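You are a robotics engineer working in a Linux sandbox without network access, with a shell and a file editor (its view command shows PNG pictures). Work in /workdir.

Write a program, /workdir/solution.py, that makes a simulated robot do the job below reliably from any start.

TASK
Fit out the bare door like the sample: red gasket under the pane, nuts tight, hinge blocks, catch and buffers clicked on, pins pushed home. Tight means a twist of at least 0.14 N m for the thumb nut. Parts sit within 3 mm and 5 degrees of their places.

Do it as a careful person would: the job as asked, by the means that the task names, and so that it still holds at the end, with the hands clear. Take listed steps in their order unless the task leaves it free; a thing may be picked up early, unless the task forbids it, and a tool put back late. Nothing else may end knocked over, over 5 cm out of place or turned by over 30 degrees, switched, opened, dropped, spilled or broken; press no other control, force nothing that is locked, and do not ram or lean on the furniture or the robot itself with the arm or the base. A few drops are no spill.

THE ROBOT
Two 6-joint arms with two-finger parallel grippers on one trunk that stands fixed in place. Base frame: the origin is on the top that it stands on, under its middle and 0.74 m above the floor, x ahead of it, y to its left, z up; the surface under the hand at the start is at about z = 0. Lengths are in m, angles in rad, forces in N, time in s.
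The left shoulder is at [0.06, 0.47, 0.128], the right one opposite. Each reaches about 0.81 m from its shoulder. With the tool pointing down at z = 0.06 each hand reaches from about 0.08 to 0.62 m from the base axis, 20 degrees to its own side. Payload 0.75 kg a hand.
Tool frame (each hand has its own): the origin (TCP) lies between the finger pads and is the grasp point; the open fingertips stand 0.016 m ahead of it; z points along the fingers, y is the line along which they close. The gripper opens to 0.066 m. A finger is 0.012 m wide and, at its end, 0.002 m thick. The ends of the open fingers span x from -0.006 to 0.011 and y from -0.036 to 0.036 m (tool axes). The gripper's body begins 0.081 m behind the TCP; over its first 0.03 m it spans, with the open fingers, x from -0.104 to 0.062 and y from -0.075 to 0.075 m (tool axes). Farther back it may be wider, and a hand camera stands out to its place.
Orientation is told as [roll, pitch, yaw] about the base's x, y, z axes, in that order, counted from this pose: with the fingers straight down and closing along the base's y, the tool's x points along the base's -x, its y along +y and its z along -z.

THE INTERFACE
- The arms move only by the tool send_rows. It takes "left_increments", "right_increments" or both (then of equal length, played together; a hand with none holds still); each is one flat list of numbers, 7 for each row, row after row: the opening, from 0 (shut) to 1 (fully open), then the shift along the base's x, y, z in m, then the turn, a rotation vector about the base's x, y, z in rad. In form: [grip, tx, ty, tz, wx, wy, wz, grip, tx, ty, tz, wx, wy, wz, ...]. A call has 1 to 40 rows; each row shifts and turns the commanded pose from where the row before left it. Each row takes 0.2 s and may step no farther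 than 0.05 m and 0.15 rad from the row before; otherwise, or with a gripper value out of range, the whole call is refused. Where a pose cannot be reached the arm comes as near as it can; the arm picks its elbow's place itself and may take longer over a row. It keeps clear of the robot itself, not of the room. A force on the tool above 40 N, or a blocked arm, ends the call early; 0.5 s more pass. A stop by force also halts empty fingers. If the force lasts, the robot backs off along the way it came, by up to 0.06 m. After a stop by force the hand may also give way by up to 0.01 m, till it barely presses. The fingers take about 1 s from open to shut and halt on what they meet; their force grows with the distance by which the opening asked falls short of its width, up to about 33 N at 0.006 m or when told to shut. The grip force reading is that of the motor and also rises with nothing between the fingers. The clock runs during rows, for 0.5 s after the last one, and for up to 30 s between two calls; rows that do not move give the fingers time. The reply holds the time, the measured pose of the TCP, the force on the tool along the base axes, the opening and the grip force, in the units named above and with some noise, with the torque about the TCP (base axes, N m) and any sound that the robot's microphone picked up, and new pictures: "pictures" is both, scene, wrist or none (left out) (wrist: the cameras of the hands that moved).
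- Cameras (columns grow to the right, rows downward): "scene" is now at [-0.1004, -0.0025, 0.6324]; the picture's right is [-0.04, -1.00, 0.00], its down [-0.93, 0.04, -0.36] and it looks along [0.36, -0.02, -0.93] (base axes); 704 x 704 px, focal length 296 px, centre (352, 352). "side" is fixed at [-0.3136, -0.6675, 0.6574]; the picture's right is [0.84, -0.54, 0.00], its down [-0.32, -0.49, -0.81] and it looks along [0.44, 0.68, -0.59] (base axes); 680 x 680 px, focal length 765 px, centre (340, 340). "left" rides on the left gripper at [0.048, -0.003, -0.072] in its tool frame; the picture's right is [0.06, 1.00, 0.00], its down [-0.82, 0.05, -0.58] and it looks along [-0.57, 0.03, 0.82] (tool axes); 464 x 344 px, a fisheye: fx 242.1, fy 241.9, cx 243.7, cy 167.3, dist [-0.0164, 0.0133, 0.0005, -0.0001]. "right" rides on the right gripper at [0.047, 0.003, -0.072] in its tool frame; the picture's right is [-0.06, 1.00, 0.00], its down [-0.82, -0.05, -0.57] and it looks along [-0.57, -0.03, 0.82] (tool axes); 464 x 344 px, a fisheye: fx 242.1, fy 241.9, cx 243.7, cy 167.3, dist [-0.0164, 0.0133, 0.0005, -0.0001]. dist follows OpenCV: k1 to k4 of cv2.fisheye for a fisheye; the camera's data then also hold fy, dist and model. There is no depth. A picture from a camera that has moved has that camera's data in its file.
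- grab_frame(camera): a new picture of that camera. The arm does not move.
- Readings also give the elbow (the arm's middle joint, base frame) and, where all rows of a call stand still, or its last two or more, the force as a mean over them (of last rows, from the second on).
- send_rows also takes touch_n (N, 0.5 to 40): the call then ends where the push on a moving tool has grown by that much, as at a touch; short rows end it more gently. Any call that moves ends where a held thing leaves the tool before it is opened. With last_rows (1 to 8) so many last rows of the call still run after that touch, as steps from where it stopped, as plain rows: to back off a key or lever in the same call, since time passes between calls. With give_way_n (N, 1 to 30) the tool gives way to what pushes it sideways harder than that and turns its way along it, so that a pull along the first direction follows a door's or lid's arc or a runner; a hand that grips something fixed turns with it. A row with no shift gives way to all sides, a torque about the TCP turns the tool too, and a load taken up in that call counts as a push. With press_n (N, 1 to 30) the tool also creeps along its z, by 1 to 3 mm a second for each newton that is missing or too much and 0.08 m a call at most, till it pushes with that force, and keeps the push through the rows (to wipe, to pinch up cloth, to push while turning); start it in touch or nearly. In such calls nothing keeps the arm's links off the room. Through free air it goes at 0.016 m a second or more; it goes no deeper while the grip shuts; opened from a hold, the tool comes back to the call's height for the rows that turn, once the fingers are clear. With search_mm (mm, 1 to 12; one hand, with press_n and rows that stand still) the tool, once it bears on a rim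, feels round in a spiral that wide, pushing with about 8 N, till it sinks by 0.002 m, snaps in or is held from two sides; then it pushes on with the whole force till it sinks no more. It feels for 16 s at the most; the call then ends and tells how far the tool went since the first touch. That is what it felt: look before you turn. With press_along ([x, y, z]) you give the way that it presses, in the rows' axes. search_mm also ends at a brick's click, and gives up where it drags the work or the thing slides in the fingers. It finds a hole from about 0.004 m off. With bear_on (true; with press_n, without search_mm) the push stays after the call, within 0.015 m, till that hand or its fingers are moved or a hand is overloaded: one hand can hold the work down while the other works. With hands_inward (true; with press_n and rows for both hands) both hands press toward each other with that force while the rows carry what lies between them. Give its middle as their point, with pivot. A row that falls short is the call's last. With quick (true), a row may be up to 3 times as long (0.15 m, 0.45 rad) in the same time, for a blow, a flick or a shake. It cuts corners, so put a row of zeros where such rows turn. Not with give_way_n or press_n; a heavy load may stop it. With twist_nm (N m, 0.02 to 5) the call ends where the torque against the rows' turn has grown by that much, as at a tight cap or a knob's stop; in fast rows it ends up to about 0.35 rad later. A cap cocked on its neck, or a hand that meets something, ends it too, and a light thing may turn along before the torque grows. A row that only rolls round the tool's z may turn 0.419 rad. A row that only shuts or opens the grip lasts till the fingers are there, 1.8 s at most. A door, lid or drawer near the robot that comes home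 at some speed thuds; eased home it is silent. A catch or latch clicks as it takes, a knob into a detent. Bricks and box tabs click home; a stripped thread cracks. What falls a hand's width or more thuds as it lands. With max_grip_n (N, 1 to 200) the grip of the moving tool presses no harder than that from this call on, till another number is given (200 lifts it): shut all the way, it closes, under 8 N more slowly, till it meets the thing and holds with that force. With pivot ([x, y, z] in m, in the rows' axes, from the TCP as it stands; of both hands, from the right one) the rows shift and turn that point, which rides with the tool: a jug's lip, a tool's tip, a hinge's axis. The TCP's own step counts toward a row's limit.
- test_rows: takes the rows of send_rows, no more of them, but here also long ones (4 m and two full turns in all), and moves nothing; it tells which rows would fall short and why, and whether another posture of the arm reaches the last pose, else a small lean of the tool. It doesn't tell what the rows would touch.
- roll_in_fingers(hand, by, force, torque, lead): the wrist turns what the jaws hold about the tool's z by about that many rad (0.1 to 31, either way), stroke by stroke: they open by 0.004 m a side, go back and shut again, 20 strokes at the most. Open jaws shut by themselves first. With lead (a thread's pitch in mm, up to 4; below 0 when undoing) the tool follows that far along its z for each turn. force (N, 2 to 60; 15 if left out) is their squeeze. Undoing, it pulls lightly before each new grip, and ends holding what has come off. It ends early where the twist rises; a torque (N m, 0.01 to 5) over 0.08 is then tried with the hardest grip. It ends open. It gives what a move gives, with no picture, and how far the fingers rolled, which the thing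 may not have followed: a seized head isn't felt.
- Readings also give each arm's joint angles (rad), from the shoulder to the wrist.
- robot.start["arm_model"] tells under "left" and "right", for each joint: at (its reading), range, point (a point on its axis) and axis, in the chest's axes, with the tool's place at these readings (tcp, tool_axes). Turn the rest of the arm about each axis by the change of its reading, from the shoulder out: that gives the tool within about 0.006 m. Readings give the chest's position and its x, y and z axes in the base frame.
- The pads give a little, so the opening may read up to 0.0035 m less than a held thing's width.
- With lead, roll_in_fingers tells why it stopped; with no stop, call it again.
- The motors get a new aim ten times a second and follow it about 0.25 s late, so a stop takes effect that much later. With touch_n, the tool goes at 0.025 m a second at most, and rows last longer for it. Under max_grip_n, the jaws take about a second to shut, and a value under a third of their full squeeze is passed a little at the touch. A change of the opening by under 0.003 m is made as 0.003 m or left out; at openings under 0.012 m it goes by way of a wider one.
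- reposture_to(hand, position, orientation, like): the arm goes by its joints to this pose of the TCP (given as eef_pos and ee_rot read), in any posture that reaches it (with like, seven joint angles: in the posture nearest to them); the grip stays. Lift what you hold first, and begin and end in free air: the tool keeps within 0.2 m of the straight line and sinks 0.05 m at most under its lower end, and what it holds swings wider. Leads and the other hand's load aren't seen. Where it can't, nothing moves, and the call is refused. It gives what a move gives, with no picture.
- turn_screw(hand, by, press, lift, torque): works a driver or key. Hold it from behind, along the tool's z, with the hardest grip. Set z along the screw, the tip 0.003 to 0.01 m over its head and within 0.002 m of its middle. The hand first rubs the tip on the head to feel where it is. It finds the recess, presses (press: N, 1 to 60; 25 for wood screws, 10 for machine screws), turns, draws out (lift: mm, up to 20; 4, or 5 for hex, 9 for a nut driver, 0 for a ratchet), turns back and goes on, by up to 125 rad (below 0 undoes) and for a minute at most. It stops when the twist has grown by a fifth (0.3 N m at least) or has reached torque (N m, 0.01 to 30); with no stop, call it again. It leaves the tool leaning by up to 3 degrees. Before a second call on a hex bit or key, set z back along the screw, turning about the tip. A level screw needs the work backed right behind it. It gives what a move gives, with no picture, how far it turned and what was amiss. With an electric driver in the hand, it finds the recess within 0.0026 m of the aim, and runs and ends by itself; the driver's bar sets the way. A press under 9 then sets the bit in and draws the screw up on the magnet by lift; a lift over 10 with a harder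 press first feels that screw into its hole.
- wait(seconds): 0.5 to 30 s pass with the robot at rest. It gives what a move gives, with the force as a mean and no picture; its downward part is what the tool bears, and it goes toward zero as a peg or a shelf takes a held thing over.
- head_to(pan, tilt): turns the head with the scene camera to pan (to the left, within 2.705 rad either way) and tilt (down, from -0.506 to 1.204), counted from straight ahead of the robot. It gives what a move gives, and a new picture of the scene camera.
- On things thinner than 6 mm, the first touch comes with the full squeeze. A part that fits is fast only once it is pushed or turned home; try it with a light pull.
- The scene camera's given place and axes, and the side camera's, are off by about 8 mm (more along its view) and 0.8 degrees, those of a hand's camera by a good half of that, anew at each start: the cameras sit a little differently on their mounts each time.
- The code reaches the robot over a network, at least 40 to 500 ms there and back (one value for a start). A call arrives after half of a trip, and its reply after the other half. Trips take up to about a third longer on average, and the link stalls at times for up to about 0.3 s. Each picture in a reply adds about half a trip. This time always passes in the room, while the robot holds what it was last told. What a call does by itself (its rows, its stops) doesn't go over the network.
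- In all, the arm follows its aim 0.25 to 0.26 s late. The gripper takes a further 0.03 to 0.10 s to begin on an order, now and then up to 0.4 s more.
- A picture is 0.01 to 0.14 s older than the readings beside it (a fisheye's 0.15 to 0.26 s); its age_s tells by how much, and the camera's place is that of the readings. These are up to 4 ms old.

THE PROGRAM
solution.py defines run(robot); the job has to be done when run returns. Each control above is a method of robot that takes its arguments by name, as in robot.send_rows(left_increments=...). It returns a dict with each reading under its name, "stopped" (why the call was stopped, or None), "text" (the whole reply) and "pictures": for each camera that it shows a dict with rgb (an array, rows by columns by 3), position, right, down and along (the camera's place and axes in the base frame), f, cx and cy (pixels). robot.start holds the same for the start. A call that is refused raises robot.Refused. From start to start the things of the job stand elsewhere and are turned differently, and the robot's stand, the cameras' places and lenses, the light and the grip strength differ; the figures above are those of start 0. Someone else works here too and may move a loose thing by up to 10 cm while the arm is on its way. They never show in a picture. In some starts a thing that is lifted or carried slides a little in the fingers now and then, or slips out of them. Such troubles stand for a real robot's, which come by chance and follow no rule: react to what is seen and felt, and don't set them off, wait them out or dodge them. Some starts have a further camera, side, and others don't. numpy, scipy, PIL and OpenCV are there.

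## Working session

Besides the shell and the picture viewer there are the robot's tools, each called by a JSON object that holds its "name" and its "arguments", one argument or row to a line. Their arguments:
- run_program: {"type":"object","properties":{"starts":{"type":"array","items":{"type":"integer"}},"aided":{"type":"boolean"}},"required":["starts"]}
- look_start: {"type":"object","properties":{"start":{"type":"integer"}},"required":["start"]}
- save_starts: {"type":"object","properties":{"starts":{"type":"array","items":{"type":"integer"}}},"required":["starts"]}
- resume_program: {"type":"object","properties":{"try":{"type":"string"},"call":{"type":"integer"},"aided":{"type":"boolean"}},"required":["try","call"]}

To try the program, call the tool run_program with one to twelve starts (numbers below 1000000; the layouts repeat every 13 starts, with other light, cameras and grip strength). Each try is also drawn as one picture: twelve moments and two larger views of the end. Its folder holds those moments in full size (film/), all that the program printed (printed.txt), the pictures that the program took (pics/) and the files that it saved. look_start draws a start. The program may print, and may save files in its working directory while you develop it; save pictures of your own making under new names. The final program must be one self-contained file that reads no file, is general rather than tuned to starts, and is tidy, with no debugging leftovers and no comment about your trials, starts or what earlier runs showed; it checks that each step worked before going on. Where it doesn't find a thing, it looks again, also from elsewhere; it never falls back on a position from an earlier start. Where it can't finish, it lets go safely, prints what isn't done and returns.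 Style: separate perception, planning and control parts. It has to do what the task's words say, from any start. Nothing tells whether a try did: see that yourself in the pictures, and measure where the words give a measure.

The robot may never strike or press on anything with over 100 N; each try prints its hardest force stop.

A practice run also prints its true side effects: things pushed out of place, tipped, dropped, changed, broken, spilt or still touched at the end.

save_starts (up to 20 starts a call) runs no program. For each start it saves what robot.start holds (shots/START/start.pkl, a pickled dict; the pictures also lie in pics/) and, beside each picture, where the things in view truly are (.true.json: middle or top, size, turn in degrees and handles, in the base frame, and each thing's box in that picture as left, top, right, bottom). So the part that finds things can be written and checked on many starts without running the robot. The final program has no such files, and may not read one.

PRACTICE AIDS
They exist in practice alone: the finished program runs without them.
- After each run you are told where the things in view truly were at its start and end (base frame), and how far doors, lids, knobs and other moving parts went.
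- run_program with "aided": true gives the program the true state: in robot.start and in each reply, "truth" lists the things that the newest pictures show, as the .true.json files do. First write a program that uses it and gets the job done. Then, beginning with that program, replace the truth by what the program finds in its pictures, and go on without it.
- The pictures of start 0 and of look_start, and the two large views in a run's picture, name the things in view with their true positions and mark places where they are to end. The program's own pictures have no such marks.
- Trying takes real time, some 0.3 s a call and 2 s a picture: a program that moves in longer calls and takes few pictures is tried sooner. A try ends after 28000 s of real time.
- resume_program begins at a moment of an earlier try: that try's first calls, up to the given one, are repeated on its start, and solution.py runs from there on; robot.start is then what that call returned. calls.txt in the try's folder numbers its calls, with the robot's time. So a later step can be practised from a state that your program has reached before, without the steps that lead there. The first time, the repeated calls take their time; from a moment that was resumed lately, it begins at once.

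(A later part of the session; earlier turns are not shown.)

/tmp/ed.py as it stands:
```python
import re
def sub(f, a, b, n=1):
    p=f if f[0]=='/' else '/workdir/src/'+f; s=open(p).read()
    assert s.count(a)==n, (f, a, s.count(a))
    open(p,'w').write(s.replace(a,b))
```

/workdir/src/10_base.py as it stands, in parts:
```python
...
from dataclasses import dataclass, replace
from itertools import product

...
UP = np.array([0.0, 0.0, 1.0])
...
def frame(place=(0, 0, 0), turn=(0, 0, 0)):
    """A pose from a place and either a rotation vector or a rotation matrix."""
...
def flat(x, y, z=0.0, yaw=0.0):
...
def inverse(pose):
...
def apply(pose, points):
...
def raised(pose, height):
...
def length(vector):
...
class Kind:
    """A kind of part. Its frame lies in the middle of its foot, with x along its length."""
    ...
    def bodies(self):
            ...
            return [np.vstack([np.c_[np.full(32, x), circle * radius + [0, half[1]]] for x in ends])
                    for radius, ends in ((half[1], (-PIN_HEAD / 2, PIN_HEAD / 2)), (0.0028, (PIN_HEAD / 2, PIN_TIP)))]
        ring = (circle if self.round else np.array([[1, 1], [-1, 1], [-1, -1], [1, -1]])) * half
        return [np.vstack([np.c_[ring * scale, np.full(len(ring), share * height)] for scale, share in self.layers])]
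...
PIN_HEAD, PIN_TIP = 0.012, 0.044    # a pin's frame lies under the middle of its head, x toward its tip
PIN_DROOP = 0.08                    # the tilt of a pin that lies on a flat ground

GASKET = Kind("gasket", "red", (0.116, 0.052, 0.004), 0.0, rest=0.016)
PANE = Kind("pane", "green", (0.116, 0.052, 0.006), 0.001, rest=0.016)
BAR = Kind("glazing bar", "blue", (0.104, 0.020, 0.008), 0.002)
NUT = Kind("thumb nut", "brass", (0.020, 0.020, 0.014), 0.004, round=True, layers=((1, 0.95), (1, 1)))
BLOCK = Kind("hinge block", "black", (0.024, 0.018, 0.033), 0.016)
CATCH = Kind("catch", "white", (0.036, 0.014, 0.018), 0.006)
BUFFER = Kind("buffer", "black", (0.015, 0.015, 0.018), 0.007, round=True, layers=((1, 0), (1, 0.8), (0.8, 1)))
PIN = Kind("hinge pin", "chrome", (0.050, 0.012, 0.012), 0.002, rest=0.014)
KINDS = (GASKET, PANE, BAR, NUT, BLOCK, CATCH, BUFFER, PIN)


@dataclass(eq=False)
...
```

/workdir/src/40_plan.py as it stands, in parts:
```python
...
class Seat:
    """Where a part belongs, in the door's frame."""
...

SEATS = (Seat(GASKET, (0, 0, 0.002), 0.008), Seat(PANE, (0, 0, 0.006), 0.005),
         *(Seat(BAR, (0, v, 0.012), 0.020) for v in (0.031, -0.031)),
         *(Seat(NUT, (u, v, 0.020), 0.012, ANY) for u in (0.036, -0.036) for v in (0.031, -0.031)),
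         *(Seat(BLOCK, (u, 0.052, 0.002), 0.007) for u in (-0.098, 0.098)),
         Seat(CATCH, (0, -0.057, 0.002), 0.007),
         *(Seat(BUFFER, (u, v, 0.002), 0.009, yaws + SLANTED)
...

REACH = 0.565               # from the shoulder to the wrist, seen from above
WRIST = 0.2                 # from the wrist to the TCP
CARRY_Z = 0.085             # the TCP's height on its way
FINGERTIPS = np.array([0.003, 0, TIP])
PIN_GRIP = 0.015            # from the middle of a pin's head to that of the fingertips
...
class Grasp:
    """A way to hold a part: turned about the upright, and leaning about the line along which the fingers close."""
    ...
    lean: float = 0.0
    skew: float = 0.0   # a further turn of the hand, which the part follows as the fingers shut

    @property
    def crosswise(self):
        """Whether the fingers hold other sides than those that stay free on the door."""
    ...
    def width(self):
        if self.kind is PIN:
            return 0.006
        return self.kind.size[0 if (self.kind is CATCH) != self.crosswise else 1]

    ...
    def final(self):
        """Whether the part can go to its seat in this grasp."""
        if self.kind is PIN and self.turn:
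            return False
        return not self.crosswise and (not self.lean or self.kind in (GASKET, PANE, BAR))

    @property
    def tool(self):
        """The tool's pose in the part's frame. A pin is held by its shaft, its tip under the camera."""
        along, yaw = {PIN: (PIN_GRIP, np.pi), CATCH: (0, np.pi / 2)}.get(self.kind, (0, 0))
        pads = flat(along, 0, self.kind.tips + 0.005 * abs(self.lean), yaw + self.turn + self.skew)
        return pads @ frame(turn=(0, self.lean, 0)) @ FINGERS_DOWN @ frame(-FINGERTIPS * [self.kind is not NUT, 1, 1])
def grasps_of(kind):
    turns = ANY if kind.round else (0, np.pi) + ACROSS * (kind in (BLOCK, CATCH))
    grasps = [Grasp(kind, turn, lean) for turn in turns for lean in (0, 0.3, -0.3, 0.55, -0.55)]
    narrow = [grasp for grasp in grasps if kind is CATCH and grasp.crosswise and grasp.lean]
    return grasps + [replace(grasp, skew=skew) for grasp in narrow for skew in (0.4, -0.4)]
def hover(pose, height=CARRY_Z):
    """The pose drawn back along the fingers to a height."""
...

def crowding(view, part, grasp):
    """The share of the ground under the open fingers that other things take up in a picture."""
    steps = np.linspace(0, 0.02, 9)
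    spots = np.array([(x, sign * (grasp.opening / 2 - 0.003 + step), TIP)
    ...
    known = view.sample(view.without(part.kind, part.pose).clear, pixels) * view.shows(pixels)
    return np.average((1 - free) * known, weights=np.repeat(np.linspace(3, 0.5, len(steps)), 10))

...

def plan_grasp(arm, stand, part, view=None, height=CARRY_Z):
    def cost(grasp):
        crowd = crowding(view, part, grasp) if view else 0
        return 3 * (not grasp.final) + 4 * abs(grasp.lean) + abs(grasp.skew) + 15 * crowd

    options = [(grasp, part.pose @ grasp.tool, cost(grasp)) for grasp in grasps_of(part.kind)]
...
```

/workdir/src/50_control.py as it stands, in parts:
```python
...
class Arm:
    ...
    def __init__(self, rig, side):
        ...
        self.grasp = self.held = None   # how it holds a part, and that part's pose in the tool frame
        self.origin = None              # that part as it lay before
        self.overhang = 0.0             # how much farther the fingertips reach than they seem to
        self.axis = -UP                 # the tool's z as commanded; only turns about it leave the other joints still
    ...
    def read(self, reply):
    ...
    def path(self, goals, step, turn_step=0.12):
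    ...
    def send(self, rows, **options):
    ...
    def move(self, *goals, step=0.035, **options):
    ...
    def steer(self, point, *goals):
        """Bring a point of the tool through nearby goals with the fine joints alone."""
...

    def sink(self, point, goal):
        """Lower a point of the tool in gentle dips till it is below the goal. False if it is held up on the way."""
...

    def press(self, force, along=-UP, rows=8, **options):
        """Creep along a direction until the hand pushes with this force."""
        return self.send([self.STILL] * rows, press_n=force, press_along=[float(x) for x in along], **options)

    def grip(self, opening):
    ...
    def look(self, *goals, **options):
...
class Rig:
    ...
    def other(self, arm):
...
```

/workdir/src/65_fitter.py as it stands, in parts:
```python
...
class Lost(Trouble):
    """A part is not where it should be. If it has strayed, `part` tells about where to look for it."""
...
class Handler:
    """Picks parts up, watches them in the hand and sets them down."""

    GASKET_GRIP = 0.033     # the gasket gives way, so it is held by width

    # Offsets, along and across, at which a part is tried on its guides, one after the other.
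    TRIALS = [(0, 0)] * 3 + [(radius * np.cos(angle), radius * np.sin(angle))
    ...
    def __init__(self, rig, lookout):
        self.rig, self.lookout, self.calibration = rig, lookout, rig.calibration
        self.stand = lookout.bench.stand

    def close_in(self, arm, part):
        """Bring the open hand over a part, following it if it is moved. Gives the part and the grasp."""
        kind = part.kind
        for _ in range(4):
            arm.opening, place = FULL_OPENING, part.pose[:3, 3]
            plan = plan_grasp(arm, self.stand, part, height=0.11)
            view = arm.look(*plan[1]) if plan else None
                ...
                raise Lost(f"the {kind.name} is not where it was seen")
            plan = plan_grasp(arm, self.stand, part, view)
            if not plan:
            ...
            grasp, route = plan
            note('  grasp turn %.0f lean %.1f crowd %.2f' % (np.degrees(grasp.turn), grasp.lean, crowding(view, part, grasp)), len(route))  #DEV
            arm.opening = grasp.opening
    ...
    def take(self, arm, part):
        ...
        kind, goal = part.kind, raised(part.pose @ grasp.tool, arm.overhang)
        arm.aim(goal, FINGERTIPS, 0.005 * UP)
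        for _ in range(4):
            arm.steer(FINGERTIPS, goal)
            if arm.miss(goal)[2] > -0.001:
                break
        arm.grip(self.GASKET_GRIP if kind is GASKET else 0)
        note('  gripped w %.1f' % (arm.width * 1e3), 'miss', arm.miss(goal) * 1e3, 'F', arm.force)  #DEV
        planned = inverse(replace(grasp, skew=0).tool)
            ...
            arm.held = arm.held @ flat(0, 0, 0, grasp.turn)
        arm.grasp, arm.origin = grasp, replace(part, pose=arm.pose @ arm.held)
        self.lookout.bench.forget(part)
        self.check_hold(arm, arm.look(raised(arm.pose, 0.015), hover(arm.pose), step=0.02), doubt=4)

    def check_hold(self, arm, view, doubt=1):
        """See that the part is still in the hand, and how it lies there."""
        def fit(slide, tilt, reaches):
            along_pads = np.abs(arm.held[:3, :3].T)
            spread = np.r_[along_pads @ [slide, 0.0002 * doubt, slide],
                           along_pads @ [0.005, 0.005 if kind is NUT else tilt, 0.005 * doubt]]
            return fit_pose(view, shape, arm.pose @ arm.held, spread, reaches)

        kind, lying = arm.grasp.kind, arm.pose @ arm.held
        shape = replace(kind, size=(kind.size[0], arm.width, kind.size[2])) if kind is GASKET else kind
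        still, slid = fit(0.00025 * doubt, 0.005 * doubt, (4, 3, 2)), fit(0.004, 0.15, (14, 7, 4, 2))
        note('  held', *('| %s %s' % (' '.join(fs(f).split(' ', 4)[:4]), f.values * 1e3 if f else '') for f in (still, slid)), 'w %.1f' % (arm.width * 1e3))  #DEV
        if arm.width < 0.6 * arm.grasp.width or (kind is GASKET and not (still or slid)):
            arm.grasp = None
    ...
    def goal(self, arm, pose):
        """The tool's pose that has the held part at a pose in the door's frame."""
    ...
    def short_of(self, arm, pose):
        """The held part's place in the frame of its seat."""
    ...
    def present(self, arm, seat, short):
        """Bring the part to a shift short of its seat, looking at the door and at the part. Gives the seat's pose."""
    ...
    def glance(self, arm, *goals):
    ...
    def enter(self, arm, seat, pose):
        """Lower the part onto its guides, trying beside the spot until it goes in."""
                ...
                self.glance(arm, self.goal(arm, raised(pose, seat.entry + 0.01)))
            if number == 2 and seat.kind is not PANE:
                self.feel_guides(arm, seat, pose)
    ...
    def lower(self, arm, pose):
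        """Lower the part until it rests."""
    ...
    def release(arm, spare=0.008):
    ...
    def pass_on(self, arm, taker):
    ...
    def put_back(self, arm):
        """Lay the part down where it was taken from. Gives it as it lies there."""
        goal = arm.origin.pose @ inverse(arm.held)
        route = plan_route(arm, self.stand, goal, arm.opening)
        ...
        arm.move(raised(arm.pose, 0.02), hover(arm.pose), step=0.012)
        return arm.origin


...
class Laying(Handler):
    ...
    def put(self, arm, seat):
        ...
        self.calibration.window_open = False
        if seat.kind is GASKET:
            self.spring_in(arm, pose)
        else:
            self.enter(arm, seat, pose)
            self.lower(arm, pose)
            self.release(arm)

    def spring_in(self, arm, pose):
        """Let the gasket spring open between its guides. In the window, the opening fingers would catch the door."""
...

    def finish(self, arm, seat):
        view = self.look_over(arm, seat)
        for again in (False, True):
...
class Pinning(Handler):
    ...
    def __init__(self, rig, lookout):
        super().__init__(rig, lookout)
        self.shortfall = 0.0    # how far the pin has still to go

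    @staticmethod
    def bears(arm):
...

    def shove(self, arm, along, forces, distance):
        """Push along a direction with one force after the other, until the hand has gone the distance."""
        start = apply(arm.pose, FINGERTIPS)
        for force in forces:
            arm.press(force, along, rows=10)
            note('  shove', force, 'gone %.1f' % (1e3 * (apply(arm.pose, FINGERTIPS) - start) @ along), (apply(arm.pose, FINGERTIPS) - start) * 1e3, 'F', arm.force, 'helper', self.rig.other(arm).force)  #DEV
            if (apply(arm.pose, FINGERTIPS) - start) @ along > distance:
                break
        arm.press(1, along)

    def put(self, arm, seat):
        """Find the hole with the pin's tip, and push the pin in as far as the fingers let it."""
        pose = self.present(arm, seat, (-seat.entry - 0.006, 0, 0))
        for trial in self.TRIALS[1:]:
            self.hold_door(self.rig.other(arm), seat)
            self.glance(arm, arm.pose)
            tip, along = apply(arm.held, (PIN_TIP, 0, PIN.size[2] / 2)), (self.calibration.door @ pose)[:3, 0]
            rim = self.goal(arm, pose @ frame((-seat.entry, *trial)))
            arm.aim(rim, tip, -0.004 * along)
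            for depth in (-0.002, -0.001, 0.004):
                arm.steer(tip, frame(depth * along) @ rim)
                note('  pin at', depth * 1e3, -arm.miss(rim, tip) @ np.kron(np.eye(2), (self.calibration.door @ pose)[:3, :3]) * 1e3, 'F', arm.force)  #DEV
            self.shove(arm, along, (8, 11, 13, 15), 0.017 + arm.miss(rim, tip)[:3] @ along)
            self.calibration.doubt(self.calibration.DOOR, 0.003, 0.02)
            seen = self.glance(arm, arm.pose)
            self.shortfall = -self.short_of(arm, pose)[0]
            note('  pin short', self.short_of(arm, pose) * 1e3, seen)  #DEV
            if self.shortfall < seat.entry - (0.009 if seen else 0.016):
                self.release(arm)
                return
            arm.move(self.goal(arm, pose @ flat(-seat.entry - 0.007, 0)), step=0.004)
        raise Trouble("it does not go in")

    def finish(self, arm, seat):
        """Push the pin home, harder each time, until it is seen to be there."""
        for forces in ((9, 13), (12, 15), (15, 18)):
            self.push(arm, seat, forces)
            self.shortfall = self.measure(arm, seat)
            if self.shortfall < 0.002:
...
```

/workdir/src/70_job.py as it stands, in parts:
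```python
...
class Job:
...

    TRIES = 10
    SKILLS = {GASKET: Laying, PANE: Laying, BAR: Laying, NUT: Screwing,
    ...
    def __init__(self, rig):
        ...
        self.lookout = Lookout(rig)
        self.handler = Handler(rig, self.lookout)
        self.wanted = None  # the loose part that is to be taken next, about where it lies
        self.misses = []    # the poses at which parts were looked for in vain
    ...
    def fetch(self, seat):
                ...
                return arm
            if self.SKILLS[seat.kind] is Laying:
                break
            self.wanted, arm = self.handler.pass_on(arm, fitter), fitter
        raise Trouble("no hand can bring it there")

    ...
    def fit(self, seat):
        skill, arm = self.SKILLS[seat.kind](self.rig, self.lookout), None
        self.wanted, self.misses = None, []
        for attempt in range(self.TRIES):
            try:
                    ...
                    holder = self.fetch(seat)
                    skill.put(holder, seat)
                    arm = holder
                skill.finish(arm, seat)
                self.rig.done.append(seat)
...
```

```bash
cd /workdir && cp -r src old/src_018 && grep -h "shove\|pin short\|PLACE.*pin" runs/018_start4[0-2]/notes.txt | cut -c1-150 | head -60; ls runs/018_start40 runs/018_start40/pics | head -20
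```

```text
[212 363s] PLACE right hinge pin at (20, 0) mm on the door
[233 397s] PLACE left hinge pin at (-80, 52) mm on the door
[247 423s]   shove 8 gone 6.9 [ 0.8  6.8  2.4] F [ 2.2 -6.5 -3.3] helper [-2.9 -8.8 19.6]
[248 426s]   shove 11 gone 10.2 [-2.0 10.7  2.8] F [  2.3 -16.1  -5.6] helper [-1.7 -5.3 18.0]
[249 428s]   shove 13 gone 12.0 [-3.6 12.8  3.1] F [  1.9 -18.3  -7.9] helper [-0.6 -4.2 19.2]
[250 431s]   shove 15 gone 18.2 [-3.1 19.0  5.2] F [  1.4 -18.1  -5.6] helper [-2.0 -3.9 19.5]
[252 434s]   pin short [-22.9   1.0   5.4] True
[258 443s]   shove 9 gone 0.8 [-2.1  1.1 -1.8] F [  2.1 -12.9   0.4] helper [-2.3 -4.6 20.0]
[259 446s]   shove 13 gone 1.7 [-4.4  2.3  0.7] F [  1.1 -16.4   0.0] helper [-0.8 -4.3 19.5]
[277 489s]   shove 12 gone 33.7 [ 1.7 33.8 -4.0] F [ 2.9 -9.7 -3.1] helper [-1.8 -8.9 19.6]
[278 491s]   shove 15 gone 37.8 [-2.5 38.5 -0.4] F [  0.9 -17.2  -3.5] helper [-1.9 -5.2 18.6]
[300 537s] PLACE right hinge pin at (20, 0) mm on the door
[321 567s] PLACE right hinge pin at (80, 52) mm on the door
[334 590s]   shove 8 gone 6.8 [-0.8 -6.7 -3.7] F [ 3.4 11.5 -3.4] helper [-3.9  6.3 18.8]
[335 593s]   shove 11 gone 12.4 [ -2.1 -12.3  -2.2] F [ 4.8 18.2 -1.0] helper [-4.3  5.7 19.4]
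[336 596s]   shove 13 gone 21.2 [ -3.5 -21.0  -0.8] F [ 4.6 21.8 -1.0] helper [-3.2  4.7 18.8]
[338 599s]   pin short [-16.3   0.1  -2.0] True
[344 609s]   shove 9 gone 21.8 [ -4.4 -21.4  -8.1] F [  3.3  11.0   1.3] helper [-4.5  4.3 19.8]
[345 611s]   shove 13 gone 23.9 [ -6.0 -23.3  -7.1] F [ 5.6 20.6 -3.7] helper [-3.5  2.1 18.7]ls: cannot access 'runs/018_start40': No such file or directory
ls: cannot access 'runs/018_start40/pics': No such file or directory
```

```bash
cd /workdir && cat > /tmp/sh.py <<'E'
import re,sys,glob,numpy as np
for pat in sys.argv[1:]:
  for f in sorted(glob.glob('/workdir/runs/%s*/notes.txt'%pat)):
    out=[];cur=''
    for l in open(f):
        if 'PLACE' in l and 'pin at (' in l and ', 52)' in l:
            if cur: out.append(cur)
            cur=f.split('/')[3]+' '+l.split()[3][0]+':'
        m=re.search(r'shove (\d+) gone (\S+) \[(.*?)\] F \[(.*?)\]',l)
        if m and cur:
            g=np.array(m[3].split(),float); a=float(m[2]); lat=np.sqrt(max(g[0]**2+g[1]**2-a*a,0))
            cur+=' %s>%.0f(%.0f,%+.0f)'%(m[1],a,lat,g[2])
        m=re.search(r'pin short \[(.*?)\]',l)
        if m and cur: cur+=' [%s] |'%m[1].split()[0]
        m=re.search(r'SEATED shortfall (\S+)',l)
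        if m and cur: cur+=' S%s |'%m[1]
    if cur: out.append(cur)
    for o in out: print(o[:330])
E
./py /tmp/sh.py 018 017
```

```text
018_start26 l: 8>7(0,-3) 11>10(2,-3) 13>12(5,-2) 15>16(7,-2) [-22.4] | 9>25(5,-10) 13>31(7,-8) S-0.5 |
018_start26 r: 8>0(1,-1) 11>1(1,-1) 13>2(2,-2) 15>3(3,-2) [-37.5] | 8>0(0,+4) 11>1(0,+5) 13>1(2,+7) 15>2(2,+10) [-37.4] | 8>18(2,-3) [-17.7] | 9>25(2,-6) 13>26(3,-6) S0.0 |
018_start42 l: 8>7(0,+2) 11>10(4,+3) 13>12(6,+3) 15>18(6,+5) [-22.9] | 9>1(2,-2) 13>2(5,+1) S26.5 | 12>34(3,-4) 15>38(8,-0) S-0.5 |
018_start42 r: 8>7(0,-4) 11>12(1,-2) 13>21(2,-1) [-16.3] | 9>22(1,-8) 13>24(3,-7) S0.0 |
018_start44 l: 8>17(0,-0) [-16.5] | 9>24(6,-10) 13>27(11,-8) S0.0 |
018_start44 r: 8>0(1,+0) 11>0(1,+0) 13>1(1,+0) 15>2(3,+0) [-39.0] | 8>0(0,+0) 11>0(0,+1) 13>0(1,+1) 15>2(1,+2) [-38.4] | 8>17(2,-1) [-17.8] | 9>24(2,-4) 13>24(3,-4) S-0.5 |
018_start46 l: 8>19(0,+0) [-17.9] | 9>25(5,-6) 13>27(7,-5) S-0.5 |
018_start46 r: 8>3(3,+2) 11>10(6,+3) 13>12(9,+3) 15>13(10,+4) [-24.1] | 8>-0(4,-4) 11>-0(5,-4) 13>0(6,-4) 15>0(7,-3) [-37.9] | 8>0(3,-2) 11>0(4,-2) 13>1(6,-1) 15>2(8,+2) [-36.0] | 8>0(3,-2) 11>1(3,-2) 13>1(4,-1) 15>2(5,+1) [-35.5] | 8>0(2,-3) 11>1(3,-3) 13>1(3,-3) 15>1(4,-2) [-34.1] | 8>0(4,-5) 11>0(5,-4) 13>0(5,-4) 15>1(7,-4) [
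018_start47 l: 8>20(0,-2) [-16.6] | 9>22(4,-7) 13>27(10,-6) S1.0 |
018_start47 r: 8>18(0,-1) [-17.0] | 9>25(3,-7) 13>26(3,-6) S0.0 |
018_start48 l: 8>8(1,-1) 11>10(0,-1) 13>15(2,+0) 15>23(2,+1) [-16.7] | 9>23(3,-5) 13>23(4,-4) S-0.5 |
018_start48 r: 8>19(1,-2) [-19.4] | 9>25(6,-8) 13>27(10,-7) S-0.5 |
018_start50 l: 8>16(0,-0) [-20.1] | 9>28(2,-5) 13>30(2,-4) S-1.0 |
018_start50 r: 8>3(4,+1) 11>18(7,+0) [-24.2] | 9>31(7,-9) 13>33(10,-7) S0.0 |
017_start41 l: [-29.5] | [-21.2] | S21.0 | S-0.5 |
017_start41 r: [-39.9] | [-39.5] | [-39.0] | [-38.2] | [-38.5] | [-37.5] | [-37.8] | [-37.0] | [-37.4] | [-28.3] | [-31.2] | [-23.7] | S23.0 | S-0.5 |
017_start42 l: [-18.9] | S18.0 | S0.0 |
017_start42 l: [-18.4] | S18.0 | S13.0 | S0.0 |
017_start43 l: [-27.9] | [-36.7] | [-25.8] | S25.5 | S-0.5 |
017_start43 r: [-20.0] | S20.5 | S0.0 |
017_start44 l: [-20.0] | S19.5 | S1.5 | S-0.5 |
017_start44 r: [-37.6] | [-36.9] | [-36.3] | [-34.1] | [-36.6] | [-22.1] | S20.5 | S-0.5 |
017_start45 l: [-27.3] | [-19.7] | S19.0 | S0.0 |
017_start45 r: [-37.3] | [-36.4] | [-36.7] | [-35.1] | [-24.8] | S27.0 | S-0.5 |
017_start46 l: [-29.1] | [-37.6] | [-32.2] | [-37.0] | [-31.6] | [-30.0] | [-32.2] | [-37.7] | [-19.8] | S18.5 | S-0.5 |
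017_start47 l: [-19.9] | S19.0 | S1.0 |
017_start47 r: [-32.4] | [-34.1] | [-36.4] | [-29.9] | [-34.6] | [-28.0] | [-27.4] | [-34.5] | [-32.6] | [-26.0] | S27.5 | S16.0 | S0.0 |
017_start48 l: [-27.3] | [-37.3] | [-19.6] | S18.5 | S-0.5 |
017_start48 r: [-35.2] | [-26.9] | S28.5 | S28.0 | S28.0 | S11.5 | S28.0 | S27.0 | S27.0 | S27.0 | S26.5 | S9.5 | S27.0 | S27.0 | S26.5 | S9.5 | S26.5 | S26.5 | S26.0 | S27.0 | S26.5 | S9.0 | S26.0 | S26.0 | S9.0 | S26.5 | S26.0 | S8.0 | S26.5 | S26.5 | S26.0 | S9.0 | S26.5 | S9.0 | S26.0 | S26.0 | S9.0 | S26.5 | S25.5 | S25.0 |
017_start49 l: [-18.2] | S17.5 | S0.5 |
017_start49 r: [-29.3] | [-30.5] | [-27.0] | S26.0 | S-0.5 |
017_start50 l: [-18.9] | S19.0 | S-1.0 |
017_start50 r: [-39.1] | [-38.5] | [-38.7] | [-38.5] | [-36.6] | [-38.3] | [-38.3] | [-37.7] | [-37.4] | [-38.2] | [-37.3] | [-31.0] | [-31.9] | [-31.7] |
017_start50 r:
017_start51 l: [-35.1] | [-26.4] | S26.0 | S-0.5 |
017_start51 r: [-37.4] | [-26.5] | S27.5 | S0.0 |
017_start53 l: [-35.7] | [-38.4] | [-31.9] | [-17.9] | S17.0 | S-0.5 |
```

```bash
cd /workdir && grep -n "TAKE.*gasket" -A14 runs/018_start44/notes.txt | cut -c1-170 | head -40; cat tools/pics.py | head -30
```

```text
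25:[43 95s] TAKE left gasket [ 164.8  234.3   16.0]
26-[45 101s]   locate gasket wood sur 0 share 0.99 64/64 4/5 66/66 30/30 [-0.2  0.6  0.0  0.0  0.0 -8.9]
27-[46 101s]   grasp turn 180 lean 0.0 crowd 0.02 1
28-[47 104s]   locate gasket wood sur 1 share 1.00 59/59 62/62 30/30 [ 0.1  0.0  0.0  0.0  0.0  0.3]
29-[50 109s]   > send_rows STOP:stopped in row 1 (left hand): the held thing left the tool; the commanded pose is now the measured one stopped in row 1 (left hand): the h
30-[50 109s]   gripped w 32.9 miss [ -0.5  -1.6   1.0 -13.3   0.5  -5.2] F [ 0.4 -2.6  1.0]
31-[51 110s]   held | sur 0 share 0.99 [ 0.2 -0.3  0.4  0.1  0.7 -2.5] | sur 0 share 0.99 [ 1.1 -0.2  1.1 -0.1  4.4 -2.8] w 32.9
32-[52 110s] PLACE left gasket at (0, 0) mm on the door
33-[54 116s]   door ok sur 1 share 0.99 57/57 42/43 40/40 [-0.3 -0.1  0.4 -1.4  1.1  0.9]
34-[54 116s]   held | sur 0 share 0.99 [-0.0  0.1  0.1  0.1 -1.3  0.1] | sur 0 share 0.99 [-0.4  0.1 -0.2  0.1 -3.1  0.2] w 32.9
35-[55 118s]   door ok sur 1 share 0.99 55/56 39/39 36/36 [-0.3 -0.1 -0.1 -0.1 -1.2  0.9]
36-[55 118s]   held | sur 2 share 0.99 [-0.1  0.0  0.2  0.4 -4.7  0.3] | sur 0 share 0.98 [-0.0  0.0  0.5  0.6 -5.3  0.4] w 32.9
37-[58 122s]   gasket at [-0.0  0.2  5.5] F [-0.3  0.7  2.4]
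38-[60 126s]   door ok sur 1 share 1.00 69/69 68/68 49/49 [ 0.3 -0.1  0.3 -1.1  1.3 -1.7]
39-[60 126s]   SEATED sur 0 share 0.98 63/65 63/63 29/30 [ 0.2 -0.1 -0.2 -2.1 16.3  1.4]
from lg import *
from mont import mont
import argparse
a=argparse.ArgumentParser(); a.add_argument('items',nargs='+'); a.add_argument('-c',type=int,default=4); a.add_argument('-s',type=float,default=0.9); a.add_argument('-r',type=int,nargs=4); a.add_argument('-g',type=float,default=0.8)
a=a.parse_args(); ims=[]
for it in a.items:
    run,sel=it.split(':'); L=load(run.replace('_','_start') if 'start' not in run else run)
    want=set()
    for s in sel.split(','):
        lo,_,hi=s.partition('-'); want|=set(range(int(lo),int(hi or lo)+1))
    for e in L:
        if e['n'] in want:
            for k,v in e['r']['pictures'].items():
                im=cv2.imread(v['file']); im=(255*(im/255.)**a.g).astype(np.uint8)
                if k=='scene': im=im[170:514,120:584]
                if a.r: im=im[a.r[1]:a.r[3],a.r[0]:a.r[2]]
                im=cv2.resize(im,None,fx=a.s,fy=a.s,interpolation=cv2.INTER_CUBIC); cv2.putText(im,f"{run}:{e['n']}",(3,im.shape[0]-5),0,0.5,(0,255,255),1); ims.append(im)
mont(ims,'/workdir/view/a.png',min(a.c,len(ims)),1.0)
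```

```bash
cd /workdir && ./py tools/pics.py 018_44:45,47,55,60 -s 1.2 -c 2
```

```text
(no output)
```

View /workdir/view/a.png

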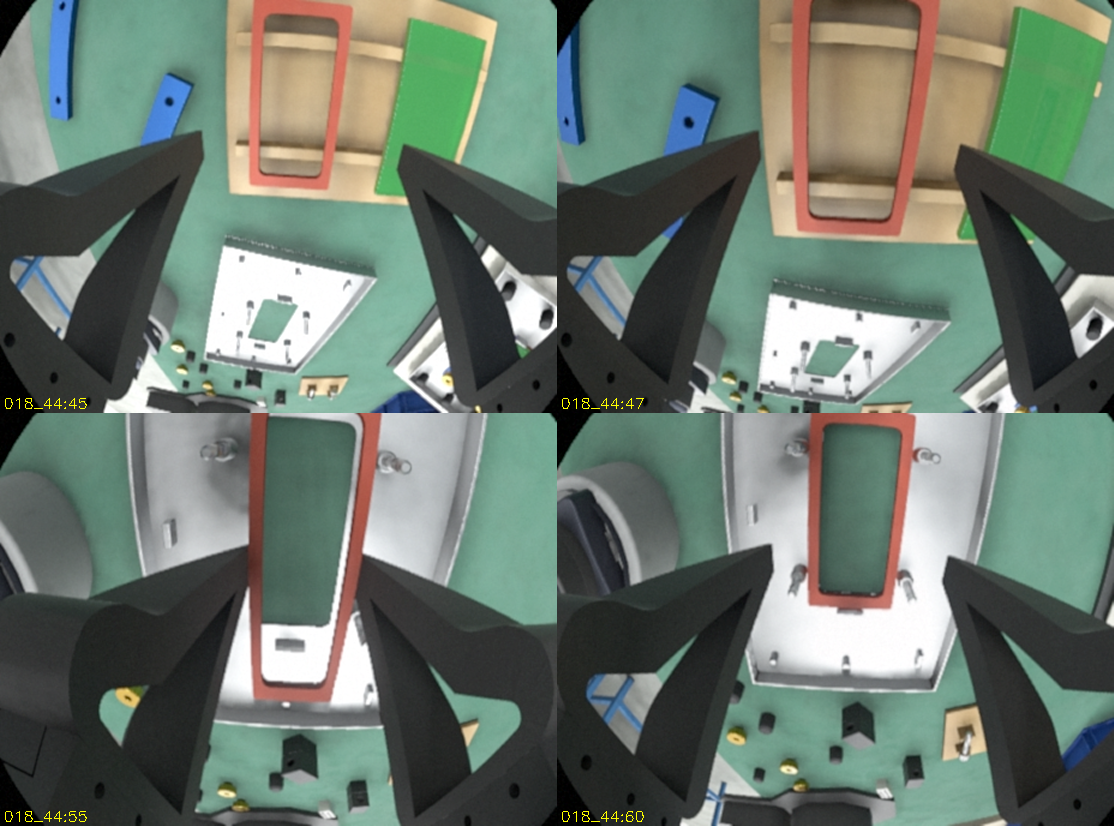

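```bash
cd /workdir && cat > /tmp/e19.py <<'E'
import sys; sys.path.insert(0,'/tmp')
from ed import sub
# ---- kinds
sub('10_base.py', '''GASKET = Kind("gasket", "red", (0.116, 0.052, 0.004), 0.0, rest=0.016)''', '''GASKET = Kind("gasket", "red", (0.116, 0.052, 0.004), 0.0003, rest=0.016)''')
sub('10_base.py', '''KINDS = (GASKET, PANE, BAR, NUT, BLOCK, CATCH, BUFFER, PIN)
''', '''KINDS = (GASKET, PANE, BAR, NUT, BLOCK, CATCH, BUFFER, PIN)
SHEETS = (GASKET, PANE, BAR)
''')
sub('10_base.py', '''PIN_DROOP = 0.08                    # the tilt of a pin that lies on a flat ground
''', '''PIN_DROOP = 0.08                    # the tilt of a pin that lies on a flat ground
GASKET_WALL = 0.006
''')
# ---- planning
sub('40_plan.py', 'Seat(GASKET, (0, 0, 0.002), 0.008)', 'Seat(GASKET, (0, 0, 0.002), 0.009)')
sub('40_plan.py', '''REACH = 0.565 ''', '''POSTS = np.array([seat.place[:2] for seat in SEATS if seat.kind in (NUT, BLOCK, CATCH, BUFFER)]
                 + [(u, v) for u in (-0.06, 0.06) for v in (-0.004, 0.004)])    # what stands up from the bare door

REACH = 0.565 ''')
sub('40_plan.py', '''    skew: float = 0.0   # a further turn of the hand, which the part follows as the fingers shut
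''', '''    skew: float = 0.0       # a further turn of the hand, which the part follows as the fingers shut
    along: float = 0.0      # how far from the part's middle it is held
    across: float = 0.0
''')
sub('40_plan.py', '''        if self.kind is PIN:
            return 0.006
        return self.kind.size[0 if''', '''        if self.kind in (GASKET, PIN):
            return GASKET_WALL if self.kind is GASKET else PIN_SHAFT
        return self.kind.size[0 if''')
sub('10_base.py', '''PIN_DROOP = 0.08                    # the tilt of a pin that lies on a flat ground
GASKET_WALL = 0.006
''', '''PIN_DROOP = 0.08                    # the tilt of a pin that lies on a flat ground
PIN_SHAFT, GASKET_WALL = 0.0056, 0.006
''')
sub('10_base.py', '''                    for radius, ends in ((half[1], (-PIN_HEAD / 2, PIN_HEAD / 2)), (0.0028, (PIN_HEAD / 2, PIN_TIP)))]''',
'''                    for radius, ends in ((half[1], (-PIN_HEAD / 2, PIN_HEAD / 2)),
                                         (PIN_SHAFT / 2, (PIN_HEAD / 2, PIN_TIP)))]''')
sub('40_plan.py', '''        if self.kind is PIN and self.turn:
            return False
        return not self.crosswise and (not self.lean or self.kind in (GASKET, PANE, BAR))
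''', '''        if self.kind in SHEETS:     # the fingers have to stay between the studs
            return abs(self.along) + 0.028 * abs(self.lean) < 0.016
        return not (self.crosswise or self.lean or (self.kind is PIN and self.turn))
''')
sub('40_plan.py', '''        along, yaw = {PIN: (PIN_GRIP, np.pi), CATCH: (0, np.pi / 2)}.get(self.kind, (0, 0))
        pads = flat(along, 0, self.kind.tips''', '''        along, yaw = {PIN: (PIN_GRIP, np.pi), CATCH: (0, np.pi / 2)}.get(self.kind, (self.along, 0))
        pads = flat(along, self.across, self.kind.tips''')
sub('40_plan.py', '''    grasps = [Grasp(kind, turn, lean) for turn in turns for lean in (0, 0.3, -0.3, 0.55, -0.55)]
''', '''    alongs = (0, 0.014, -0.014, 0.028, -0.028) if kind in SHEETS else (0,)
    walls = np.array([1, -1]) * (GASKET.size[1] - GASKET_WALL) / 2 if kind is GASKET else (0,)
    grasps = [Grasp(kind, turn, lean, 0, along, across)
              for turn, lean, along, across in product(turns, (0, 0.3, -0.3, 0.55, -0.55), alongs, walls)]
''')
sub('40_plan.py', '''def crowding(view, part, grasp):
    """The share of the ground under the open fingers that other things take up in a picture."""
''', '''def juts_up(door, points):
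    """Whether the door has its rim or one of its posts at these points."""
    posts = length(apply(inverse(door), points)[:, None, :2] - POSTS).min(1) < 0.007
    return posts | (on_door(door, points, 0.002) & ~on_door(door, points, -0.004))


def crowding(view, door, part, grasp):
    """The share of the ground under the open fingers that other things take up."""
''')
sub('40_plan.py', '''    return np.average((1 - free) * known, weights=''', '''    taken = np.maximum((1 - free) * known, juts_up(door, spots) * (part.ground != "green"))
    return np.average(taken, weights=''')
sub('40_plan.py', '''def plan_grasp(arm, stand, part, view=None, height=CARRY_Z):
    def cost(grasp):
        crowd = crowding(view, part, grasp) if view else 0
        return 3 * (not grasp.final) + 4 * abs(grasp.lean) + abs(grasp.skew) + 15 * crowd
''', '''def plan_grasp(arm, stand, part, failed, view=None, height=CARRY_Z):
    """A grasp, unlike the tool poses that have failed, and the route to it."""
    def cost(grasp):
        crowd = crowding(view, arm.calibration.door, part, grasp) if view else 0
        tried = sum(length((pose - part.pose @ grasp.tool)[:3, 3]) < 0.007 for pose in failed)
        return (3 * (not grasp.final) + 4 * abs(grasp.lean) + abs(grasp.skew) + 40 * abs(grasp.along)
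                + 15 * crowd + 2 * tried)
''')
# ---- control
sub('50_control.py', '''        self.origin = None              # that part as it lay before
''', '')
sub('50_control.py', '''    def sink(self, point, goal):''', '''    def descend(self, point, goal):
        """Lower a point of the tool to the goal in short steps. False if it is held up well above it."""
        height, owed = -self.miss(goal, point)[2], 0.0
        for _ in range(7):
            aim = height - 0.006 if height > 0.009 else 0.0
            self.steer(point, raised(goal, aim))
            height = -self.miss(goal, point)[2]
            owed += height - aim
            if height < 0.001 or owed > 0.01:
                break
        return height < 0.004

    def sink(self, point, goal):''')
sub('50_control.py', '''    def press(self, force, along=-UP, rows=8, **options):
        """Creep along a direction until the hand pushes with this force."""
        return self.send([self.STILL] * rows, press_n=force, press_along=[float(x) for x in along], **options)
''', '''    def press(self, force, along=-UP, rows=8, aside=STILL, **options):
        """Creep along a direction until the hand pushes with this force, and make a small twist aside meanwhile."""
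        rows = [aside / 2] * 2 + [self.STILL] * (rows - 2)
        return self.send(rows, press_n=force, press_along=[float(x) for x in along], **options)
''')
# ---- handler
sub('65_fitter.py', '''    GASKET_GRIP = 0.033     # the gasket gives way, so it is held by width

''', '')
sub('65_fitter.py', '''        self.stand = lookout.bench.stand

    def close_in''', '''        self.stand = lookout.bench.stand
        self.failed = []        # tool poses at which no part came into the hand
        self.origin = None      # the held part as it lay on level ground

    def close_in''')
sub('65_fitter.py', 'plan = plan_grasp(arm, self.stand, part, height=0.11)', 'plan = plan_grasp(arm, self.stand, part, self.failed, height=0.11)')
sub('65_fitter.py', 'plan = plan_grasp(arm, self.stand, part, view)', 'plan = plan_grasp(arm, self.stand, part, self.failed, view)')
sub('65_fitter.py', '''note('  grasp turn %.0f lean %.1f crowd %.2f' % (np.degrees(grasp.turn), grasp.lean, crowding(view, part, grasp)), len(route))''',
 '''note('  grasp turn %.0f lean %.1f at %.0f %.0f crowd %.2f' % (np.degrees(grasp.turn), grasp.lean, grasp.along * 1e3, grasp.across * 1e3, crowding(view, self.calibration.door, part, grasp)), len(route))''')
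sub('65_fitter.py', '''        arm.aim(goal, FINGERTIPS, 0.005 * UP)
        for _ in range(4):
            arm.steer(FINGERTIPS, goal)
            if arm.miss(goal)[2] > -0.001:
                break
        arm.grip(self.GASKET_GRIP if kind is GASKET else 0)
''', '''        astray = part.propped or (part.ground != "green" and on_door(self.calibration.door, part.pose[:3, 3], 0.04))
        self.failed.append(goal)
        arm.aim(goal, FINGERTIPS, (0.018 if astray and part.ground != "wood" else 0.005) * UP)
        if not arm.descend(FINGERTIPS, goal):
            raise Lost(f"the fingers are held up above the {kind.name}", part)
        arm.grip(0)
''')
sub('65_fitter.py', '''        arm.grasp, arm.origin = grasp, replace(part, pose=arm.pose @ arm.held)
        self.lookout.bench.forget(part)
        self.check_hold(arm, arm.look(raised(arm.pose, 0.015), hover(arm.pose), step=0.02), doubt=4)
''', '''        if not self.origin or not (astray or (kind in SHEETS and not grasp.final)):
            self.origin = replace(part, pose=arm.pose @ arm.held)
        arm.grasp = grasp
        self.lookout.bench.forget(part)
        self.check_hold(arm, arm.look(raised(arm.pose, 0.015), hover(arm.pose), step=0.02), doubt=4)
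        self.failed.pop()
''')
sub('65_fitter.py', '''            spread = np.r_[along_pads @ [slide, 0.0002 * doubt, slide],
                           along_pads @ [0.005, 0.005 if kind is NUT else tilt, 0.005 * doubt]]
            return fit_pose(view, shape, arm.pose @ arm.held, spread, reaches)
''', '''            spread = np.r_[along_pads @ [slide, 0.0002 * doubt, slide],
                           along_pads @ [tilt if kind is GASKET else 0.005, 0.005 if kind is NUT else tilt, 0.005 * doubt]]
            return fit_pose(view, kind, lying, spread, reaches)
''')
sub('65_fitter.py', '''        shape = replace(kind, size=(kind.size[0], arm.width, kind.size[2])) if kind is GASKET else kind
''', '')
sub('65_fitter.py', '''        if arm.width < 0.6 * arm.grasp.width or (kind is GASKET and not (still or slid)):''',
 '''        if arm.width < min(0.6 * arm.grasp.width, arm.grasp.width - 0.004):''')
sub('65_fitter.py', '''            if number == 2 and seat.kind is not PANE:''', '''            if number == 2 and seat.kind not in (GASKET, PANE):''')
sub('65_fitter.py', '''        goal = arm.origin.pose @ inverse(arm.held)''', '''        goal = self.origin.pose @ inverse(arm.held)''')
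sub('65_fitter.py', '''        return arm.origin
''', '''        return self.origin
''')
s=open('/workdir/src/65_fitter.py').read()
a=s.index('        if seat.kind is GASKET:\n            self.spring_in'); b=s.index('    def finish(self, arm, seat):\n        view = self.look_over')
s=s[:a]+'''        self.enter(arm, seat, pose)
        self.lower(arm, pose)
        self.release(arm)

'''+s[b:]
a=s.index('    def shove(self'); b=s.index('    def finish(self, arm, seat):\n        """Push the pin home')
s=s[:a]+'''    def shove(self, arm, along, forces, distance):
        """Push along a line with one force after the other, until the hand has gone the distance or is barred."""
        start, back, steered = arm.pose, arm.STILL, arm.STILL
        for number, force in enumerate(forces):
            arm.press(force, along, 10, back)
            steered, miss = steered + back, arm.miss(start, FINGERTIPS)
            gone = -miss[:3] @ along
            back = np.r_[miss[:3] + gone * along, 0, 0, miss[5]]
            note('  shove', force, 'gone %.1f' % (1e3 * gone), miss[:3] * -1e3, 'F', arm.force, 'helper', self.rig.other(arm).force, 'turn', miss[3:] * -1e3)  #DEV
            if gone > distance or (number and gone < 0.0015):
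                break
        arm.press(1, along, aside=-steered)

    def put(self, arm, seat):
        """Find the hole with the pin's tip, and push the pin in as far as the fingers let it."""
        pose = self.present(arm, seat, (-seat.entry - 0.006, 0, 0))
        for trial in ((0, 0), next(self.trials), next(self.trials)):
            self.hold_door(self.rig.other(arm), seat)
            self.glance(arm, arm.pose)
            tip, along = apply(arm.held, (PIN_TIP, 0, PIN.size[2] / 2)), (self.calibration.door @ pose)[:3, 0]
            rim = self.goal(arm, pose @ frame((-seat.entry, *trial)))
            arm.aim(rim, tip, -0.004 * along)
            for depth in (-0.002, -0.001, 0.004):
                arm.steer(tip, frame(depth * along) @ rim)
                note('  pin at', depth * 1e3, -arm.miss(rim, tip) @ np.kron(np.eye(2), (self.calibration.door @ pose)[:3, :3]) * 1e3, 'F', arm.force)  #DEV
            self.shove(arm, along, (7, 9, 11, 13, 14, 15), 0.017 + arm.miss(rim, tip)[:3] @ along)
            self.calibration.doubt(self.calibration.DOOR, 0.003, 0.02)
            seen = self.glance(arm, arm.pose)
            self.shortfall = -self.short_of(arm, pose)[0]
            note('  pin short', self.short_of(arm, pose) * 1e3, seen)  #DEV
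            if self.shortfall < seat.entry - (0.009 if seen else 0.016):
                self.release(arm)
                return
            arm.move(self.goal(arm, pose @ flat(-seat.entry - 0.007, 0)), step=0.004)
        self.free_door(self.rig.other(arm))     # the pin may have turned in the fingers, so it is taken anew
        raise Lost("it does not go in", self.pass_on(arm, arm))

'''+s[b:]
open('/workdir/src/65_fitter.py','w').write(s)
sub('65_fitter.py', '''        self.shortfall = 0.0    # how far the pin has still to go
''', '''        self.shortfall = 0.0    # how far the pin has still to go
        self.trials = cycle(self.TRIALS[2:])
''')
sub('10_base.py', 'from itertools import product', 'from itertools import cycle, product')
# ---- job
sub('70_job.py', 'TRIES = 10', 'TRIES = 14')
sub('70_job.py', '''            if self.SKILLS[seat.kind] is Laying:
                break
            self.wanted, arm = self.handler.pass_on(arm, fitter), fitter
''', '''            if seat.kind in SHEETS:
                self.wanted = self.handler.put_back(arm)
                arm = self.taker(self.wanted)
            else:
                self.wanted, arm = self.handler.pass_on(arm, fitter), fitter
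''')
sub('70_job.py', '''        self.handler = Handler(rig, self.lookout)
''', '''        self.handler = None
''')
sub('70_job.py', '''        skill, arm = self.SKILLS[seat.kind](self.rig, self.lookout), None
        self.wanted, self.misses = None, []
''', '''        self.handler, arm = self.SKILLS[seat.kind](self.rig, self.lookout), None
        self.wanted, self.misses = None, []
''')
sub('70_job.py', 'skill.put(holder, seat)', 'self.handler.put(holder, seat)')
sub('70_job.py', 'skill.finish(arm, seat)', 'self.handler.finish(arm, seat)')
E
python3 /tmp/e19.py && cat /tmp/g2.py && sed -n 1,60p tools/lg.py
```

```text
import sys,re; sys.path.insert(0,'/workdir/tools')
from lg import *
K={'gasket':GASKET,'pane':PANE,'glazing bar':BAR}
TN={'gasket':'window gasket','pane':'laser window pane','glazing bar':'glazing bar'}
def rough(view,kind,near):
    out=[]
    for outline in footprints(view,kind,near[:2],np.array((0.12,0.12))+kind.size[0]/2,0.001,0.012):
        middle,sides,angle=cv2.minAreaRect((1e3*outline).astype(np.float32))
        sc=np.sort(sides)[::-1]/1e3/np.array(kind.size[:2])
        if 0.7<sc[0]<1.3 and 0.5<sc[1]<1.5:
            out.append((flat(*np.array(middle)/1e3,0.012,np.radians(angle)+np.pi/2*(sides[1]>sides[0])),sc))
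    return sorted(out,key=lambda p:length(p[0][:2,3]-near[:2]))
for run in sys.argv[1:]:
    run=run.replace('_','_start'); L=load(run); st=start_of(L); idx={e['n']:k for k,e in enumerate(L)}
    seen=set()
    for line in open(f'/workdir/runs/{run}/notes.txt'):
        m=re.match(r'\[(\d+) \d+s\]\s+locate (gasket|pane|glazing bar) (\w+) (.*)',line)
        if not m or int(m[1]) in seen: continue
        n=int(m[1]); seen.add(n); i=idx[n]; e=L[i]; kind=K[m[2]]
        if not e['r']['pictures']: continue
        side=list(e['r']['pictures'])[0]
        C=calib_at(L,i-1,st); j=joints_of(C.chains[side],e['r'],side)
        v=View(pic(e,side)); v.pose=C.camera(side,j); v.clear=finger_cover(v,C.mount(side),e['r'][side+'_grip_width'])
        tool=C.tool(side,j)
        T=sorted([x for x in e['r']['truth'] if x['name']==TN[m[2]]],key=lambda x:length(np.array(x['centre'][:2])-tool[:2,3]))
        if not T: continue
        T=T[0]; c=np.array(T['centre'])
        R=rough(v,kind,c)
        s='%s %3d %-7s %-5s h%3.0f true z %4.1f tilt %2d | 3dof %s |'%(run,n,m[2][:7],m[3],tool[2,3]*1e3,c[2]*1e3-kind.size[2]*500,T['tilt'],(re.search(r'share (\S+)',m[4]) or [0,'NONE'])[1])
        p0=R[0][0] if R and length(R[0][0][:2,3]-c[:2])<0.025 else None
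        if p0 is None: s+=' no blob;'; p0=flat(*c[:2],c[2]-kind.size[2]/2,np.radians(T['yaw']))
        else: s+=' sc %.2f %.2f'%tuple(R[0][1])
        f=fit_pose(v,kind,p0,[0.006,0.006,0.012,0.15,0.15,0.1],(14,7,4,2))
        if f:
            p=p0@nudged(np.eye(4),f.values)
            s+=' 6dof %.2f z %.1f tilt %.1f dxy %s sd %s'%(f.share,p[2,3]*1e3,np.degrees(np.arccos(p[2,2])),(apply(p,(0,0,kind.size[2]/2))-c)[:2]*1e3,np.sqrt(np.diag(f.covariance))[2:5]*1e3)
        else: s+=' 6dof NONE'
        print(s)
import sys,pickle,glob,os; sys.path.insert(0,'/workdir/tools')
from core import *
np.set_printoptions(precision=1,suppress=True,linewidth=220,floatmode='fixed',sign=' ')
def load(run):
    L=[]; f=open(f'/workdir/runs/{run}/log.pkl','rb')
    while True:
        try: L.append(pickle.load(f))
        except (EOFError,pickle.UnpicklingError): break
    files=sorted(glob.glob(f'/workdir/runs/{run}/pics/*.png'),key=lambda p:int(os.path.basename(p).split('_')[0]))
    by={}
    for p in files: by.setdefault(os.path.basename(p)[:-4].split('_')[1],[]).append(p)
    cnt={}
    for e in L:
        for k,v in e['r']['pictures'].items():
            i=cnt.get(k,0); cnt[k]=i+1
            v['file']=by[k][i] if i<len(by.get(k,[])) else None
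    return L
def pic(e,cam):
    v=dict(e['r']['pictures'][cam]); v['rgb']=cv2.imread(v['file'])[...,::-1]; return v
def start_of(L):
    r=dict(L[0]['r']); r['pictures']={k:pic(L[0],k) for k in r['pictures']}; return r
def joints_of(ch,r,h): return ch.solve(read_pose(r,h),np.array(r[h+'_joint angles'])[Chain.MOVING])
def calib_at(L,i,st=None):
    """calibration as it was before call i+1 (after learning from picture i)"""
    C=Calibration(st or start_of(L)); p=L[min(i+1,len(L)-1)]['pre']; C.state=p['state'].copy(); C.covariance=p['cov'].copy(); C.window_open=p['window']; return C
```

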